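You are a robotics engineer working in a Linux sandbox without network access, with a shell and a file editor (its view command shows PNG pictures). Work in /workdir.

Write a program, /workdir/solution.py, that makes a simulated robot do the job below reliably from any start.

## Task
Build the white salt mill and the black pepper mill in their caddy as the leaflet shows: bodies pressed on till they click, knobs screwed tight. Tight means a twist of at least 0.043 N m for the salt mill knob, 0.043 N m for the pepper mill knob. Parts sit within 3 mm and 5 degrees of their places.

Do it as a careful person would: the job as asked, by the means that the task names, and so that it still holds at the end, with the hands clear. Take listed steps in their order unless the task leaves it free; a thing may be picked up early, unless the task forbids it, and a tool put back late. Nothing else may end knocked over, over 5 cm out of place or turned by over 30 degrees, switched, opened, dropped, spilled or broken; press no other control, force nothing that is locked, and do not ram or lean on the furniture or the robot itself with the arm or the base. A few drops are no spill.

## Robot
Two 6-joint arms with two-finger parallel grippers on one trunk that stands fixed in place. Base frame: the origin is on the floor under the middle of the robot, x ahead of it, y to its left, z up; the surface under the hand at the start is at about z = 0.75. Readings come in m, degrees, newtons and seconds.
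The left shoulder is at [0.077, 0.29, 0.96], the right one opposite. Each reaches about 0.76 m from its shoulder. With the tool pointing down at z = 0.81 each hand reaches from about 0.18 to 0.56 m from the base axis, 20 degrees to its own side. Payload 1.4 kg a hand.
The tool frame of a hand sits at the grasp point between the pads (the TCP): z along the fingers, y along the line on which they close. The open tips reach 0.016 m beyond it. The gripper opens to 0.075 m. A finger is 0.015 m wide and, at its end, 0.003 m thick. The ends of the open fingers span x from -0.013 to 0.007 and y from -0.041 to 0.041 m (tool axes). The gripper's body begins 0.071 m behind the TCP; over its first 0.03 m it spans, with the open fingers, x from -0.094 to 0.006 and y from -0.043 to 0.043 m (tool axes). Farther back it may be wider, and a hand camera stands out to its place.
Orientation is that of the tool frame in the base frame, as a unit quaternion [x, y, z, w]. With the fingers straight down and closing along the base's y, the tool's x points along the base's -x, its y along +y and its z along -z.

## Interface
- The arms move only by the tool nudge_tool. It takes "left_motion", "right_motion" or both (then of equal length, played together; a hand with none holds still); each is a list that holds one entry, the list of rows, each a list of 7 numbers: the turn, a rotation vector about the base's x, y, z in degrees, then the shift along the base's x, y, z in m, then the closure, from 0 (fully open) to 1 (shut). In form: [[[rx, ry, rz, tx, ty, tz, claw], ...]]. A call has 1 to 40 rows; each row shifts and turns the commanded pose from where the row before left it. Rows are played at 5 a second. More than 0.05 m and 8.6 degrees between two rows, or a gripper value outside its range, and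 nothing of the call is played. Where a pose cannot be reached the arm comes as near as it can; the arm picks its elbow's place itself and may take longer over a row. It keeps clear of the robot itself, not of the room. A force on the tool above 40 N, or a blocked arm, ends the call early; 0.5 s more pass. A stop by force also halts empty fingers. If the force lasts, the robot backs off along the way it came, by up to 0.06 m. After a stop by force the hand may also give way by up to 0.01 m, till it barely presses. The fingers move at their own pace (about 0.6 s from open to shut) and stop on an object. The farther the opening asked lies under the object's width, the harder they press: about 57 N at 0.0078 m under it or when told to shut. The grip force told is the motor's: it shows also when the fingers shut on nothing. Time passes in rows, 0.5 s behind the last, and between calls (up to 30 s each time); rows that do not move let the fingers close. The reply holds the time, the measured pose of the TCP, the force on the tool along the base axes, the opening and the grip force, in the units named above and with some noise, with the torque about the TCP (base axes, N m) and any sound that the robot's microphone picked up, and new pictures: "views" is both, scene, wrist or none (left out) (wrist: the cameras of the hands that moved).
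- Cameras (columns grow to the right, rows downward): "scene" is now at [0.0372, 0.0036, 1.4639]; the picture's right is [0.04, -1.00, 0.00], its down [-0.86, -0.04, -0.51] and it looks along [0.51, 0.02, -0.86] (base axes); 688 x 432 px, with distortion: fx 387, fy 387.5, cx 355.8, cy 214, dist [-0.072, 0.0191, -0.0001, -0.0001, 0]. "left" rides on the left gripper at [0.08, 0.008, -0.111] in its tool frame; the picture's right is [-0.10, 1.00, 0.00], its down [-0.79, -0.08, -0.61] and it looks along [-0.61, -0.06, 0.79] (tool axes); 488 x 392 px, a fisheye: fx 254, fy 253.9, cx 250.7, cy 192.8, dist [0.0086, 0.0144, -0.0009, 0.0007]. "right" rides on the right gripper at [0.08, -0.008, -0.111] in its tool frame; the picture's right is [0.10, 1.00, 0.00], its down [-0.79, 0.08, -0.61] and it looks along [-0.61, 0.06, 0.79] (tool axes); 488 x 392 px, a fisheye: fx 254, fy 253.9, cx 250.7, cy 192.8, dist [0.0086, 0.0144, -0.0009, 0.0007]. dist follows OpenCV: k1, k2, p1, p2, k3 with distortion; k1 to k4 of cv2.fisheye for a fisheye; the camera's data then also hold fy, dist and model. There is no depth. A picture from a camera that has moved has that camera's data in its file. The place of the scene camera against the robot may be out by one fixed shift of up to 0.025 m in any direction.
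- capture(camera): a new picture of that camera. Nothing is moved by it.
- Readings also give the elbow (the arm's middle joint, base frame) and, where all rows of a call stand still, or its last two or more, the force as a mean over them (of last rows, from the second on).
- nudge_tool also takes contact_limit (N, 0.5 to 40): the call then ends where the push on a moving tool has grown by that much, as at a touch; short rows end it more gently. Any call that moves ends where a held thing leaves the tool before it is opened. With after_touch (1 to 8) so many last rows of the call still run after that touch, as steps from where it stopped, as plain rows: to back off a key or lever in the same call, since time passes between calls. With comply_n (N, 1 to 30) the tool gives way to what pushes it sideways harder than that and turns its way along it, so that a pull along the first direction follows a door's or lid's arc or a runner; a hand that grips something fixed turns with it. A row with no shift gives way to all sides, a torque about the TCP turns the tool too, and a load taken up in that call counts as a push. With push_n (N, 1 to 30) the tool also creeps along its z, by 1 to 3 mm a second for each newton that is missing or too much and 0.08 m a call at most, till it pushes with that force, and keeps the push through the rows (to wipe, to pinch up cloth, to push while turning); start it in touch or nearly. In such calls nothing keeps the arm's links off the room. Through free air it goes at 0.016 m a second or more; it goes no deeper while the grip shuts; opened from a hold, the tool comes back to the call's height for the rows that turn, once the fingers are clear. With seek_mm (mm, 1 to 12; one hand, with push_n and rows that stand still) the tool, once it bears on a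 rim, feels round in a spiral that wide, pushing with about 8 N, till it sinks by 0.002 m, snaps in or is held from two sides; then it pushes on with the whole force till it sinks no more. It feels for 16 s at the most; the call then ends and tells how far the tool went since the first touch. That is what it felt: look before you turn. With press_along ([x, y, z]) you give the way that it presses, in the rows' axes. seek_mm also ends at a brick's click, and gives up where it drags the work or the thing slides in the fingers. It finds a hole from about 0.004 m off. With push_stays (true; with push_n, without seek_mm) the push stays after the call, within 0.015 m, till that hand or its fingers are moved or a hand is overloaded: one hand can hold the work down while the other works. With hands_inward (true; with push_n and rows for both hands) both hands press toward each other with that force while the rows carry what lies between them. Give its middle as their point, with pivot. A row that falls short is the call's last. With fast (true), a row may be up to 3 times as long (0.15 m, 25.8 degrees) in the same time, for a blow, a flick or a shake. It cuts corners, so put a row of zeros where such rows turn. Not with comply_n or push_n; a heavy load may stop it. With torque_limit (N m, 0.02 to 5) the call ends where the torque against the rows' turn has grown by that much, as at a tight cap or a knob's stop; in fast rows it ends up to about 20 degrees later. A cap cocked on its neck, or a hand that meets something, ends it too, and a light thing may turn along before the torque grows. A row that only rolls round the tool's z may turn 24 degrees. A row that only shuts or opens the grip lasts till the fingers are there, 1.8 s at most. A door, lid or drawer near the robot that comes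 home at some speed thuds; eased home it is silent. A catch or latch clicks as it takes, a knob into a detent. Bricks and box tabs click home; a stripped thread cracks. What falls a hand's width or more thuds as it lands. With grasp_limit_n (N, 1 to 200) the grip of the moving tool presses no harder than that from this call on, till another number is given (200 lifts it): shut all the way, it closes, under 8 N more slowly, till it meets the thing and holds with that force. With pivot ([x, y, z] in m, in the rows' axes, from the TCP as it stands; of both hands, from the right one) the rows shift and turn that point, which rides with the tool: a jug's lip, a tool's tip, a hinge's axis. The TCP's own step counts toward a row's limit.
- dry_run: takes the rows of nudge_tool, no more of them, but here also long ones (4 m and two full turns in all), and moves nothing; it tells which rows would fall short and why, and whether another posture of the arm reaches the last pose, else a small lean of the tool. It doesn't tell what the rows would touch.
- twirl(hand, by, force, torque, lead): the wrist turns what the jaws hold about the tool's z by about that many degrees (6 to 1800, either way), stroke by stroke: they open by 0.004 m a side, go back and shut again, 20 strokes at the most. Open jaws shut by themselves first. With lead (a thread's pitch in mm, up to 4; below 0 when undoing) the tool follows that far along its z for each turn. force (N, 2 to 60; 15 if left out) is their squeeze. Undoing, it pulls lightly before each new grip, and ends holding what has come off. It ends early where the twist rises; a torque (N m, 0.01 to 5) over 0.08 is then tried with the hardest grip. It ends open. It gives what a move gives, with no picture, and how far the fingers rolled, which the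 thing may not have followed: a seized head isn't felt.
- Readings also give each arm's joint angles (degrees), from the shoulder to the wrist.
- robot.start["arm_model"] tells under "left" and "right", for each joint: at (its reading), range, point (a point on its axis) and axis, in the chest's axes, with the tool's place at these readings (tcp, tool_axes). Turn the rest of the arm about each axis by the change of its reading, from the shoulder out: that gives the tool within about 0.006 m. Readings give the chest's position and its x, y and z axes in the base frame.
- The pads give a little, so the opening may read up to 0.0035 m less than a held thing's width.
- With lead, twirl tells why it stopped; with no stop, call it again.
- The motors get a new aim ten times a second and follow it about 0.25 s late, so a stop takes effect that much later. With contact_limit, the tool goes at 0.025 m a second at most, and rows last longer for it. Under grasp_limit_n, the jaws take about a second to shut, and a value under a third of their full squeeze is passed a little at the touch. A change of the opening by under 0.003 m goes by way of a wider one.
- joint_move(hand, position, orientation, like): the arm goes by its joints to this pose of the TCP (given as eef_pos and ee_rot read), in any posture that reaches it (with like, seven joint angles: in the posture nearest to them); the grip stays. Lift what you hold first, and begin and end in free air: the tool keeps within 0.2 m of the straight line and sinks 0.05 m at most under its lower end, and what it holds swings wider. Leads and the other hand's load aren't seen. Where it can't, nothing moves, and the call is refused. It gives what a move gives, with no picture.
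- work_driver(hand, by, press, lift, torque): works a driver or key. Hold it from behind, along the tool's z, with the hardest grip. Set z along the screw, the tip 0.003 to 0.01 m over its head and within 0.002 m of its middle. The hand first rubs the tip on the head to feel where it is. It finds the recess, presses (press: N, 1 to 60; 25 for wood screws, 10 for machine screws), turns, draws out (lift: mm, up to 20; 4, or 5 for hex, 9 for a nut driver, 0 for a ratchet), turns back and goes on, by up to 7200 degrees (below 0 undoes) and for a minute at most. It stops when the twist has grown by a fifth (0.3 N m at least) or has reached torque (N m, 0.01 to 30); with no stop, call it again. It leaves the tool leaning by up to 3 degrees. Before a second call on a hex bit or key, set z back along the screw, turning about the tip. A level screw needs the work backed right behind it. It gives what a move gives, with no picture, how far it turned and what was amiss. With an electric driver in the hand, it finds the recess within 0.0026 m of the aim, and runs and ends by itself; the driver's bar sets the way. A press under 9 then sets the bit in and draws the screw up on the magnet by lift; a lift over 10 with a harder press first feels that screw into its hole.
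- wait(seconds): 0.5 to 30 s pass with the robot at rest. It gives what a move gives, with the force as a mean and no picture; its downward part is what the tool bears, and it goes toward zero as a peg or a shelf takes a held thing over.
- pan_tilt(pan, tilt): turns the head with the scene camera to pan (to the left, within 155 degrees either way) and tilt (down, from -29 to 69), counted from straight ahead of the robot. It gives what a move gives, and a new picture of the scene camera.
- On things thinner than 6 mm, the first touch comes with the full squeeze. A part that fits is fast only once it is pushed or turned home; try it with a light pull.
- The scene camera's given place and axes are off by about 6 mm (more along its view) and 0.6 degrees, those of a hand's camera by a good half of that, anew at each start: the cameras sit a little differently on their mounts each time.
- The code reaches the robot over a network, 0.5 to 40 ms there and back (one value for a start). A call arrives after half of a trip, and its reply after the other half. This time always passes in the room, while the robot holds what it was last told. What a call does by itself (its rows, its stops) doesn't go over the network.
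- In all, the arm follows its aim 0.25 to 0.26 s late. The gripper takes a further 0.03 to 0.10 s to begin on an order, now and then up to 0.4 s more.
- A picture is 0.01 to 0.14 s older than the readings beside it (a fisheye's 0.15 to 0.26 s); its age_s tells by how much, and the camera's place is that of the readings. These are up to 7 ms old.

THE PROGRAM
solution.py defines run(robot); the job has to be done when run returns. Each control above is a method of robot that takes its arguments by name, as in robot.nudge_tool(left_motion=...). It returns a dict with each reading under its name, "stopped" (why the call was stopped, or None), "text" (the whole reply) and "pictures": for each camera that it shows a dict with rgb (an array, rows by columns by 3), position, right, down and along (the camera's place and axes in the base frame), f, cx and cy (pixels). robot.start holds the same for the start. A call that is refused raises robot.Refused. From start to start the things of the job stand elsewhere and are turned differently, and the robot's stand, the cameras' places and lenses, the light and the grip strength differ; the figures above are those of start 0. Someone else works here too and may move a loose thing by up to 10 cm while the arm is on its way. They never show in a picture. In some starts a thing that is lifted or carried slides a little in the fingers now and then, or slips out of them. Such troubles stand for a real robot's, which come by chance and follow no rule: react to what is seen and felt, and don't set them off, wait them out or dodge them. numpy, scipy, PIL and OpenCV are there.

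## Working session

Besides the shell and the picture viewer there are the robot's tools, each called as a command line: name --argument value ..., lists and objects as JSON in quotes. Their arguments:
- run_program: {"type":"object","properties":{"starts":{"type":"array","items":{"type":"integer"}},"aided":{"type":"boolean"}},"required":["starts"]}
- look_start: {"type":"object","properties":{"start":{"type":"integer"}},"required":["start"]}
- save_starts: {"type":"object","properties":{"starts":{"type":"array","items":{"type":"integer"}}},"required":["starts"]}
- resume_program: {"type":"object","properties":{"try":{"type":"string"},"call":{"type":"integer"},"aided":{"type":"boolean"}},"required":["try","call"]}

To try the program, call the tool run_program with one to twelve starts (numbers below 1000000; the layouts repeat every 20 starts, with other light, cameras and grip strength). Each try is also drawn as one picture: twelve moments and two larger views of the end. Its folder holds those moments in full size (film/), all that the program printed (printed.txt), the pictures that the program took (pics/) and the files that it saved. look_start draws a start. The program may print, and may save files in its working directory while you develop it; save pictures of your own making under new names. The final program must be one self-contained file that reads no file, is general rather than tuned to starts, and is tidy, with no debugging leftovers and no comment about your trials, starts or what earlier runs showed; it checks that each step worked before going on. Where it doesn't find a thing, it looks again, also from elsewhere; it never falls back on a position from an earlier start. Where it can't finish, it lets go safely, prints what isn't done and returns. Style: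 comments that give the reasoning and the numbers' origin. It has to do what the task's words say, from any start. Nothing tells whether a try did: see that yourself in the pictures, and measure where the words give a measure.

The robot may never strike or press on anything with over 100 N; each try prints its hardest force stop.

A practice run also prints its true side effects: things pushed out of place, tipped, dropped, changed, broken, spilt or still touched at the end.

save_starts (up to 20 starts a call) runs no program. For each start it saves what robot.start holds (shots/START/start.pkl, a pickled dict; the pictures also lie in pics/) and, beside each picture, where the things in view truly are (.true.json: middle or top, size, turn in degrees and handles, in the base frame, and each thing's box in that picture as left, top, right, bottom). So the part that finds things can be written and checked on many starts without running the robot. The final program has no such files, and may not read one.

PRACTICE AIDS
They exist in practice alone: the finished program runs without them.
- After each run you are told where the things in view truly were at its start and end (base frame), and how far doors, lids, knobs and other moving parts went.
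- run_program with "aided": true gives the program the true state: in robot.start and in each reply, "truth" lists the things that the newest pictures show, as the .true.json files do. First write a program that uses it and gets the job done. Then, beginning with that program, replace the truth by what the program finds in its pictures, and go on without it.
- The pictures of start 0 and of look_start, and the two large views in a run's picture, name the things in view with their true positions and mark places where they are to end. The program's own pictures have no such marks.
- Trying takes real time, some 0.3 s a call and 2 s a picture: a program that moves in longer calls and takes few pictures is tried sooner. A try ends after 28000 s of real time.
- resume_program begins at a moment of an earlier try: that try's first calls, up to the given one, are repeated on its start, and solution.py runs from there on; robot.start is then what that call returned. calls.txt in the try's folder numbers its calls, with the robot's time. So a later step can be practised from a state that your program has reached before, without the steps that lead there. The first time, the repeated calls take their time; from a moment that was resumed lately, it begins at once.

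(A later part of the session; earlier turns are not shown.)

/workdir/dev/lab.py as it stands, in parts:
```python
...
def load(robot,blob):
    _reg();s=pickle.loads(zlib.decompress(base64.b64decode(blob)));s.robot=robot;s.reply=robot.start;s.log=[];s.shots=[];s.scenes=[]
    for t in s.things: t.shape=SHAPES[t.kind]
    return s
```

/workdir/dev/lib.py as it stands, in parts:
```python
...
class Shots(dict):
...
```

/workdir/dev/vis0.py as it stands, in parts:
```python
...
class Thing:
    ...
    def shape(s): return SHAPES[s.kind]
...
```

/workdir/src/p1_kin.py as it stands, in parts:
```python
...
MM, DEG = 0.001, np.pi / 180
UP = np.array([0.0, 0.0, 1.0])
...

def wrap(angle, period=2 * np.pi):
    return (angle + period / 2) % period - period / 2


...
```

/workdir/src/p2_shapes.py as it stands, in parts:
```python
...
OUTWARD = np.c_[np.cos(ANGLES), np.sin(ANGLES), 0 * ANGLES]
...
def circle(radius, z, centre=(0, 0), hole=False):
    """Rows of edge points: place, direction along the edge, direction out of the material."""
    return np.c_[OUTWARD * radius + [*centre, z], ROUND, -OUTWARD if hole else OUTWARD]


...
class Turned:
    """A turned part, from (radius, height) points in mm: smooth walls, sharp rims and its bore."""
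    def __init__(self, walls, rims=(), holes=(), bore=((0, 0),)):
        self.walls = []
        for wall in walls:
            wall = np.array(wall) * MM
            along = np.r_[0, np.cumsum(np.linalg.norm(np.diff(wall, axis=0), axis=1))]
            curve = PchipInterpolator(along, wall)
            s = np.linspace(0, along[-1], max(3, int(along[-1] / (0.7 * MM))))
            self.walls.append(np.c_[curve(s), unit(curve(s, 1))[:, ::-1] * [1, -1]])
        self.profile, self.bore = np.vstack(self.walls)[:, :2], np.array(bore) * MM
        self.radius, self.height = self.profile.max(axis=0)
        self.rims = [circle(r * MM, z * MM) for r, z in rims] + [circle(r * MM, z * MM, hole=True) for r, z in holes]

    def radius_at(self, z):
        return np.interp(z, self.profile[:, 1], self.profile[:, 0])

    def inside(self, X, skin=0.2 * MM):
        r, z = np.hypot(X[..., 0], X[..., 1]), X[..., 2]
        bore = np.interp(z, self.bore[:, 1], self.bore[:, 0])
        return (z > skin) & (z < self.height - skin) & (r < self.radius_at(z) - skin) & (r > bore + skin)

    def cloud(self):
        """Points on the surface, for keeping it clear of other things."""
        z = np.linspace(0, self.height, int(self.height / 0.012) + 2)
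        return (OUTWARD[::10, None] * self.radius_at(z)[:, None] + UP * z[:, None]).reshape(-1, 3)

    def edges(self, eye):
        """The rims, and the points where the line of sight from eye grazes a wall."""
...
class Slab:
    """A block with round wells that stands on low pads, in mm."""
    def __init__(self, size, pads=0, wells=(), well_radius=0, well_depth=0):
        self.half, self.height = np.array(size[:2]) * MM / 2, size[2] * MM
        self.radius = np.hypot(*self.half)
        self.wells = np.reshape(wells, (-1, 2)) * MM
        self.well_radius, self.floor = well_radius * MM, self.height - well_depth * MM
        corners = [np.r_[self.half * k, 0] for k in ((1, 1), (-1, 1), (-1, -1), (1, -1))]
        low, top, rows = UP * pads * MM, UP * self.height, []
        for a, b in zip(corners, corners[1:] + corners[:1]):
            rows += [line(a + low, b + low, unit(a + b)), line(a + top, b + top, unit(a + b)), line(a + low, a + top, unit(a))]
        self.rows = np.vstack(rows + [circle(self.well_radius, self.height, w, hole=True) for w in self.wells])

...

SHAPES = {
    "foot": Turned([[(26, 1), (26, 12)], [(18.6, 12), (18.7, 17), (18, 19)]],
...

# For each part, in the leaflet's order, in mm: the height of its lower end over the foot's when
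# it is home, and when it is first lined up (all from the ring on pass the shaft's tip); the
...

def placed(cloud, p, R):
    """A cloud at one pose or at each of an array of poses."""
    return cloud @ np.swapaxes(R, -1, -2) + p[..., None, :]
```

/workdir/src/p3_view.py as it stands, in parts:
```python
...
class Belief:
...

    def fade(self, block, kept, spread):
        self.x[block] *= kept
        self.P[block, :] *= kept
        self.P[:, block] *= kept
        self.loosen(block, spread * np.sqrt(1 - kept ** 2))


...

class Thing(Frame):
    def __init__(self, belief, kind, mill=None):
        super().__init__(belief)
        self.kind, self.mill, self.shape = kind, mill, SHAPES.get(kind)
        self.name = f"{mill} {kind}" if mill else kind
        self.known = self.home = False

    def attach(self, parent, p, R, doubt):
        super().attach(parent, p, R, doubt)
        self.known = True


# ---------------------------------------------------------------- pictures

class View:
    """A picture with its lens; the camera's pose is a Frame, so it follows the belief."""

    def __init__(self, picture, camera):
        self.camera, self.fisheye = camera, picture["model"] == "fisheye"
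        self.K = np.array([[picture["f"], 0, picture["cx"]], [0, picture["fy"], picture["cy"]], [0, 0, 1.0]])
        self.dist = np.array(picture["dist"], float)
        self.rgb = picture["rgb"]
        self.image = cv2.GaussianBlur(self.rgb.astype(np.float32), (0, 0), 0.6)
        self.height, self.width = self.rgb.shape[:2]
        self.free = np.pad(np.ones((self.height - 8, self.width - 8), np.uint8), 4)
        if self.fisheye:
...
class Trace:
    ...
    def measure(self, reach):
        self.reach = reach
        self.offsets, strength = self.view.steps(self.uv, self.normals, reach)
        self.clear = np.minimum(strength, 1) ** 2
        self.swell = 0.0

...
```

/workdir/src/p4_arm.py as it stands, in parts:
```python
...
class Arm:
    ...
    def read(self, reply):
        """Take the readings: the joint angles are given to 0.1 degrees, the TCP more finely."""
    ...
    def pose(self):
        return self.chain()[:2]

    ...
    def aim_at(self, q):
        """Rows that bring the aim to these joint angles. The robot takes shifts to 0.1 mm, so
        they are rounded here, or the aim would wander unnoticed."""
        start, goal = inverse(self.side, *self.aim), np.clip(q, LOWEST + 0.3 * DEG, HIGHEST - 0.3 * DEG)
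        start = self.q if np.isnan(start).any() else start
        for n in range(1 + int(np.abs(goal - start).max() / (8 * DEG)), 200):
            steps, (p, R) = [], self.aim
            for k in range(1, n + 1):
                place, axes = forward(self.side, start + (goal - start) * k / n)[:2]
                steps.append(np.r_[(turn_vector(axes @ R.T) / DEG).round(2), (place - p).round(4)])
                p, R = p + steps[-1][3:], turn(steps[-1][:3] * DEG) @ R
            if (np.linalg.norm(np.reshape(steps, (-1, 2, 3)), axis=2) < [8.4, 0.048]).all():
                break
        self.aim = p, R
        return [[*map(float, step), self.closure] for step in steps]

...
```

View /workdir/tmp/a.png

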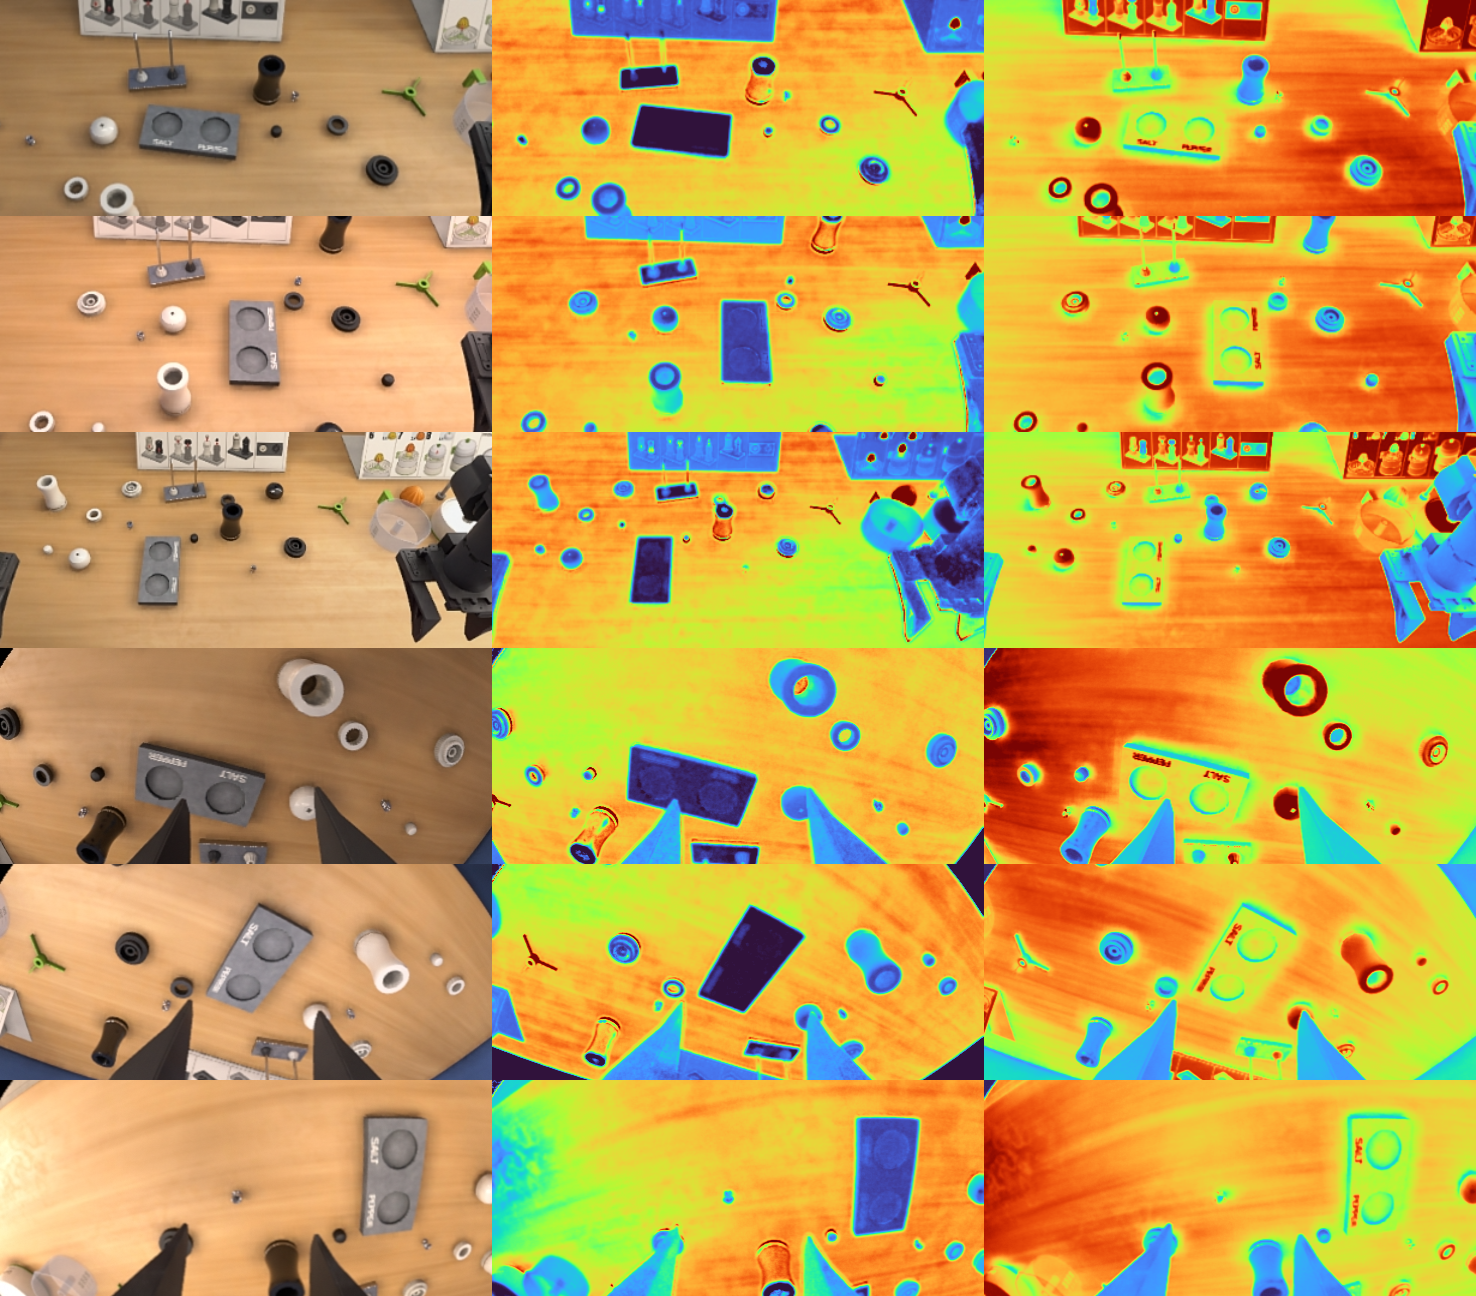

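```bash
cd /workdir && cp -r src tmp/src_020 && python3 - <<'E'
import re
def sub(f,a,b,n=1):
    s=open(f).read();assert s.count(a)>=1,(f,a);open(f,'w').write(s.replace(a,b) if n==0 else s.replace(a,b,n))
f='src/p2_shapes.py'
sub(f,'''        self.rims = [circle(r * MM, z * MM) for r, z in rims] + [circle(r * MM, z * MM, hole=True) for r, z in holes]
''','''        self.rims = [circle(r * MM, z * MM) for r, z in rims] + [circle(r * MM, z * MM, hole=True) for r, z in holes]
        self.cloud = np.unique(np.vstack(self.pieces()), axis=0)

    def pieces(self, least=0.0):
        """Convex slices about 11 mm thick, none thinner than the radius least."""
        cuts = [wall[np.linspace(0, len(wall) - 1, len(wall) // 16 + 2).astype(int), :2] for wall in self.walls]
        return [np.vstack([OUTWARD[::8] * max(r, least) + UP * z for r, z in pair])
                for wall in cuts for pair in zip(wall, wall[1:])]
''')
sub(f,'''    def cloud(self):
        """Points on the surface, for keeping it clear of other things."""
        z = np.linspace(0, self.height, int(self.height / 0.012) + 2)
        return (OUTWARD[::10, None] * self.radius_at(z)[:, None] + UP * z[:, None]).reshape(-1, 3)

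''','')
sub(f,'''        low, top, rows = UP * pads * MM, UP * self.height, []
''','''        low, top, rows = UP * pads * MM, UP * self.height, []
        self.cloud = np.array([corner + z for corner in corners for z in (low, top)])
''')
sub(f,'''    def inside(self, X, skin=0.2 * MM):
        solid =''','''    def pieces(self, least=0.0):
        return [self.cloud]

    def inside(self, X, skin=0.2 * MM):
        solid =''')
s=open(f).read();a=s.index('SHAPES = {');b=s.index('# For each part, in the leaflet')
s=s[:a]+'''# The kit's sizes, as its outlines in the hands' pictures give them.
SHAPES = {
    "foot": Turned([[(26.1, 1), (26.1, 11.9)], [(19, 11.9), (19, 16.3), (18, 19)]],
                   [(26.1, 1), (26.1, 11.9), (18, 19), (8.1, 14)], [(14.9, 19), (4.9, 14)], [(0, 13.3), (14.9, 13.4)]),
    "ring": Turned([[(13.9, 0), (13.9, 3.8)], [(18.5, 3.8), (18.5, 13.9)]],
                   [(13.9, 0), (18.5, 3.8), (18.5, 13.9)], [(11.6, 13.9)], [(11.6, 0)]),
    "knob": Turned([[(9.5, 0), (9.9, 4), (9.9, 10), (8.7, 14), (8.2, 14.9)], [(8.2, 14.9), (1, 17.2)]],
                   [(9.5, 0), (8.2, 14.9)]),
    "spring": Turned([[(6.15, 0), (6.15, 15.4)]], [(6.15, 0), (6.15, 15.4)]),
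    "head": Turned([[(13.6, 0), (13.6, 6)], [(23.4, 7.8), (23.6, 9), (24, 15), (23.15, 22), (20.2, 28.2)],
                    [(20.2, 28.2), (14, 32), (8, 34)]], [(13.6, 0), (23.4, 7.8), (20.2, 28.2)]),
    "body": Turned([[(26, 0), (26, 10), (25, 18), (22.65, 27), (21.1, 36), (20.2, 50), (21, 63), (23.1, 76), (23.1, 88)]],
                   [(26, 0), (23.1, 88)], [(14.65, 88)], [(14.65, 0)]),
    "shaft": Turned([[(3.6, 0), (3.6, 10)], [(11.2, 10.1), (6.6, 23.8)], [(2.95, 23.8), (2.95, 122)], [(2.3, 122), (2.3, 133.7)]],
                    [(11.2, 10.1), (6.6, 23.8), (2.3, 133.7)]),
    "caddy": Slab((168, 83.6, 17.8), 1.8, [(-43, 4), (43, 4)], 27.7, 7.4),
    "holder": Slab((110, 48, 11.1)),
}

'''+s[b:];open(f,'w').write(s)

f='src/p3_view.py'
sub(f,'''    def fade(self, block, kept, spread):''','''    def confirm(self, A):
        """A measurement A @ state, with unit noise, came out as expected."""
        AP = A @ self.P
        self.P -= AP.T @ np.linalg.solve(AP @ A.T + np.eye(len(A)), AP)

    def fade(self, block, kept, spread):''')
s=open(f).read();a=s.index('class Thing(Frame)');b=s.index('# ---------------------------------------------------------------- pictures')
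s=s[:a]+'''class Thing(Frame):
    def __init__(self, belief, kind, mill=None):
        super().__init__(belief)
        self.kind, self.mill, self.shape = kind, mill, SHAPES.get(kind)
        self.name = f"{mill} {kind}" if mill else kind
        self.found = self.home = False
        # The glossy black parts mirror the table at their edges, and so look this much smaller.
        self.gloss = 0.22 * (mill == "pepper" and kind in ("body", "head", "knob"))

    def attach(self, parent, p, R, doubt):
        super().attach(parent, p, R, doubt)
        self.found = True

    def carriers(self):
        """This thing, and the things that it stands on."""
        return [self, *self.parent.carriers()] if isinstance(self.parent, Thing) else [self]

    def known(self):
        return all(t.found for t in self.carriers())

    def pieces(self, least=0.0):
        return [placed(X, *self.pose()) for X in self.shape.pieces(least)]


'''+s[b:];open(f,'w').write(s)
sub(f,'''        self.clear = np.minimum(strength, 1) ** 2
''','''        self.offsets += self.thing.gloss
        self.clear = np.minimum(strength, 1) ** 2
''')
sub('src/p2_shapes.py','''def placed(cloud, p, R):
    """A cloud at one pose or at each of an array of poses."""
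    return cloud @ np.swapaxes(R, -1, -2) + p[..., None, :]''','')
s=open('src/p2_shapes.py').read().rstrip('\n')+'\n';open('src/p2_shapes.py','w').write(s)
sub('src/p1_kin.py','''def wrap(angle''','''def placed(cloud, p, R):
    """A cloud of points at one pose or at each of an array of poses."""
    return cloud @ np.swapaxes(R, -1, -2) + p[..., None, :]


def wrap(angle''')
sub('src/p4_arm.py','/ (8 * DEG)), 200)','/ (12 * DEG)), 200)')
E
python3 - <<'E'
import pickle,json,glob,numpy as np
for st in range(0,20):
    T={}
    for f in glob.glob(f'/workdir/shots/{st}/pics/*.true.json'):
        for t in json.load(open(f))['things']: T[t['name']]=t
    h=T.get('shaft holder')
    if h and 'salt grinder shaft' in T and 'pepper grinder shaft' in T:
        a=np.radians(h['yaw'] if 'yaw' in h else h['turn']);R=np.array([[np.cos(a),np.sin(a)],[-np.sin(a),np.cos(a)]])
        print(st,h['size'],h['centre'],[(R@(np.array(T[n+' grinder shaft']['centre'])-h['centre'])[:2]*1000).round(1) for n in('salt','pepper')])
print({k:(v['centre'],v['size']) for k,v in T.items() if 'mill' not in k and 'grinder' not in k})
E
cd /workdir; python3 - <<'E'
exec(open('/workdir/dev/lib.py').read())
from collections import defaultdict
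D=defaultdict(list)
for d in sorted(glob.glob('runs/020_*')):
    for c,sh in Shots(os.path.basename(d)).items():
        for n,v in sh['sup'].items():
            u=sh['truth'].get(n);p,R=sh['things'][n]
            if u and u['call']==c and np.linalg.norm(p+R[:,2]*SHAPES[n.split()[-1]].height/2-u['centre'])<.003: D[n,sh['held']==n].append(v)
for k,v in sorted(D.items()): print(k,len(v),np.percentile(v,[0,1,5,50]))
E
```

```text
0 [0.11, 0.048, 0.012] [0.605, 0.086, 0.756] [array([-30.1,  -0.4]), array([30.1,  0.4])]
1 [0.11, 0.048, 0.012] [0.592, -0.192, 0.756] [array([-30.4,   0.1]), array([29.4, -0.4])]
2 [0.11, 0.048, 0.012] [0.616, 0.069, 0.756] [array([-29.8,  -0.3]), array([29.6, -0.7])]
4 [0.11, 0.048, 0.012] [0.527, 0.087, 0.756] [array([-30.1,  -0.4]), array([30. , -0.6])]
5 [0.11, 0.048, 0.012] [0.654, 0.043, 0.756] [array([-30.6,   0.4]), array([29.6, -0.2])]
8 [0.11, 0.048, 0.012] [0.576, -0.005, 0.756] [array([-30.6,  -0.2]), array([29.6,  0.4])]
9 [0.11, 0.048, 0.012] [0.62, -0.049, 0.756] [array([-30.3,   0.3]), array([29.1,  0.6])]
11 [0.11, 0.048, 0.012] [0.617, -0.092, 0.756] [array([-30.6,   0.9]), array([29.8,  0.3])]
12 [0.11, 0.048, 0.012] [0.579, 0.049, 0.756] [array([-30.4,  -0.2]), array([29.4,  0.4])]
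15 [0.11, 0.048, 0.012] [0.628, 0.055, 0.756] [array([-30.1,   0.2]), array([29.2, -0. ])]
16 [0.11, 0.048, 0.012] [0.624, 0.147, 0.756] [array([-30.1,   0.1]), array([30.1, -0.1])]
18 [0.11, 0.048, 0.012] [0.471, -0.091, 0.756] [array([-29.8,   0.3]), array([30.6,  0.9])]
{'pulp sweep': ([0.622, -0.406, 0.757], [0.078, 0.09, 0.015])}
('caddy', False) 1632 [0.07 0.64 0.74 0.89]
('holder', False) 1485 [0.35 0.68 0.75 0.89]
('pepper body', False) 1039 [0.27 0.44 0.54 0.82]
('pepper body', True) 89 [0.53 0.6  0.7  0.83]
('pepper foot', False) 858 [0.28 0.34 0.47 0.73]
('pepper foot', True) 41 [0.54 0.54 0.57 0.7 ]
('pepper head', False) 614 [0.09 0.32 0.49 0.7 ]
('pepper head', True) 272 [0.51 0.57 0.6  0.81]
('pepper knob', False) 1008 [0.29 0.48 0.66 0.87]
('pepper knob', True) 34 [0.74 0.76 0.8  0.85]
('pepper ring', False) 506 [0.27 0.46 0.54 0.83]
('pepper ring', True) 66 [0.44 0.53 0.64 0.78]
('pepper shaft', False) 1094 [0.12 0.21 0.35 0.7 ]
('pepper shaft', True) 50 [0.58 0.6  0.66 0.78]
('pepper spring', False) 399 [0.43 0.48 0.58 0.74]
('pepper spring', True) 52 [0.45 0.45 0.51 0.72]
('salt body', False) 1258 [0.29 0.5  0.6  0.75]
('salt body', True) 45 [0.59 0.6  0.67 0.76]
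('salt foot', False) 1214 [0.17 0.25 0.34 0.73]
('salt foot', True) 68 [0.32 0.33 0.51 0.77]
('salt head', False) 1032 [0.13 0.38 0.48 0.65]
('salt head', True) 156 [0.36 0.38 0.45 0.66]
('salt knob', False) 611 [0.26 0.39 0.5  0.73]
('salt knob', True) 12 [0.64 0.65 0.7  0.84]
('salt ring', False) 406 [0.29 0.57 0.64 0.81]
('salt ring', True) 60 [0.54 0.54 0.55 0.8 ]
('salt shaft', False) 1066 [0.08 0.15 0.26 0.67]
('salt shaft', True) 42 [0.58 0.58 0.6  0.76]
('salt spring', False) 303 [0.22 0.39 0.48 0.71]
('salt spring', True) 50 [0.43 0.43 0.46 0.72]
```

```bash
cd /workdir && ls && wc -l src/*.py dev/*.py && cat src/p1_kin.py
```

```text
build.sh
cam.py
dev
kin.py
mkblob.py
mont.py
pics
runs
shots
show.py
solution.py
src
start0
tmp
zoom.py
   126 src/p1_kin.py
   168 src/p2_shapes.py
   322 src/p3_view.py
   203 src/p4_arm.py
    77 src/p5_world.py
   183 src/p6_plan.py
   109 src/p7_hands.py
   334 src/p9_job.py
    75 dev/ba.py
    70 dev/ba2.py
    16 dev/ba_models.py
    62 dev/base0.py
    37 dev/exp1.py
    25 dev/exp10.py
    25 dev/exp11.py
    39 dev/exp12.py
    27 dev/exp2.py
    26 dev/exp3.py
    30 dev/exp4.py
    35 dev/exp5.py
    38 dev/exp6.py
    50 dev/exp7.py
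    16 dev/exp8.py
    22 dev/exp9.py
    89 dev/expbase.py
    50 dev/jobs.py
    80 dev/lab.py
    42 dev/lib.py
    41 dev/mock.py
    24 dev/relerr.py
    30 dev/replay.py
    27 dev/replay3.py
    10 dev/track.py
    15 dev/tries.py
   133 dev/vis0.py
  2656 total
from collections import namedtuple
from functools import lru_cache
from itertools import product

import cv2
import numpy as np
from scipy.interpolate import PchipInterpolator
from scipy.spatial.transform import Rotation

MM, DEG = 0.001, np.pi / 180
UP = np.array([0.0, 0.0, 1.0])
TABLE = 0.75
SIDE = {"left": 1.0, "right": -1.0}


# ---------------------------------------------------------------- geometry

def unit(v):
    return v / np.maximum(np.linalg.norm(v, axis=-1, keepdims=True), 1e-12)


def skew(v):
    return np.array([[0, -v[2], v[1]], [v[2], 0, -v[0]], [-v[1], v[0], 0]])


def turn(vector):
    """Rotation matrix of a rotation vector."""
    return cv2.Rodrigues(np.array(vector, float))[0]


def turn_vector(R):
    return Rotation.from_matrix(R).as_rotvec()


def turn_onto(a, b):
    """The least rotation that lays the unit vector a on b."""
    axis = np.cross(a, b)
    return turn(unit(axis) * np.arctan2(np.linalg.norm(axis), a @ b))


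def rx(a):
    return turn([a, 0, 0])


def ry(a):
    return turn([0, a, 0])


def rz(a):
    return turn([0, 0, a])


def placed(cloud, p, R):
    """A cloud of points at one pose or at each of an array of poses."""
    return cloud @ np.swapaxes(R, -1, -2) + p[..., None, :]


def wrap(angle, period=2 * np.pi):
    return (angle + period / 2) % period - period / 2


# ---------------------------------------------------------------- the arm's chain

# Link lengths and joint ranges are those of robot.start["arm_model"]. Joint vectors here hold
# the six moving joints: swing, shoulder, elbow, wrist pitch, wrist yaw and roll.
UPPER_ARM, FOREARM, WRIST, HAND, CRANK = 0.264, (0.245, 0.06), 0.074, 0.1663, 0.044
LOWEST = np.array([-148, -88, -88, -178, -88, -118]) * DEG
HIGHEST = np.array([148, 118, 85, -2, 88, 118]) * DEG
DOWN = np.diag([-1.0, 1.0, -1.0])


def shoulder(side):
    return np.array([0.06, 0.3 * side, 0.96])


def attitude(heading, lean):
    """Tool axes with the fingers down, their tips swung toward the heading by lean."""
    return rz(heading) @ ry(-lean) @ DOWN


def forward(side, q):
    """TCP, tool axes, and a point on and the direction of each joint's axis."""
    swing = rz(q[0])
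    upper, fore, wrist = (swing @ ry(a) for a in np.cumsum(q[1:4]))
    hand = wrist @ rx(q[4])
    links = [shoulder(side), swing[:, 0] * 0.02, upper[:, 2] * UPPER_ARM,
             fore @ [FOREARM[0], 0, FOREARM[1]], -wrist[:, 2] * WRIST, np.zeros(3)]
    points = np.cumsum(links, axis=0)
    axes = np.array([UP, swing[:, 1], swing[:, 1], swing[:, 1], wrist[:, 0], hand[:, 2]])
    R = hand @ rz(q[5]) @ DOWN
    return points[5] + R @ [CRANK, 0, HAND], R, points, axes


def inverse(side, p, R):
    """Joint angles (elbow up) for a pose, or for arrays of poses; NaN beyond reach."""
    w = p - CRANK * R[..., 0] - HAND * R[..., 2] - shoulder(side)
    swing = np.arctan2(w[..., 1], w[..., 0])
    c, s = np.cos(swing)[..., None], np.sin(swing)[..., None]
    M = R @ DOWN
    ahead, across = c * M[..., 0, :] + s * M[..., 1, :], c * M[..., 1, :] - s * M[..., 0, :]
    pitch = np.arctan2(ahead[..., 2], M[..., 2, 2])
    u = np.hypot(w[..., 0], w[..., 1]) - 0.02 + WRIST * np.sin(pitch)
    v = w[..., 2] + WRIST * np.cos(pitch)
    fore = np.hypot(*FOREARM)
    c = (u * u + v * v - UPPER_ARM ** 2 - fore ** 2) / (2 * UPPER_ARM * fore)
    bend = np.arccos(np.where(np.abs(c) < 1, c, np.nan))
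    lift = np.arctan2(u, v) - np.arctan2(fore * np.sin(bend), UPPER_ARM + fore * c)
    elbow = bend - np.arctan2(*FOREARM)
    return np.stack([swing, lift, elbow, pitch - lift - elbow, -np.arcsin(np.clip(across[..., 2], -1, 1)),
                     np.arctan2(across[..., 0], across[..., 1])], axis=-1)


def leeway(q):
    """How far the joints are from their stops; a nearly straight elbow counts as a stop."""
    room = np.minimum(q - np.maximum(LOWEST, [-9, -9, -64 * DEG, -9, -9, -9]), HIGHEST - q).min(axis=-1)
    return np.nan_to_num(room, nan=-1.0)


def weight_torques(p, R, points, axes):
    """Torque of gravity on each joint (N m), with rough link masses: only its trend matters."""
    middles = np.array([*((points[1:4] + points[2:5]) / 2), points[4] + R @ [0, 0, 0.03],
                        points[4] + R @ [0.01, 0, 0.08]])
    pull = -9.81 * np.array([1.4, 1.0, 0.45, 0.35, 0.7])[:, None] * UP
    moments = np.einsum("jkx,jx->jk", np.cross(middles - points[:, None], pull), axes)
    return np.triu(moments, -1).sum(axis=1)
```

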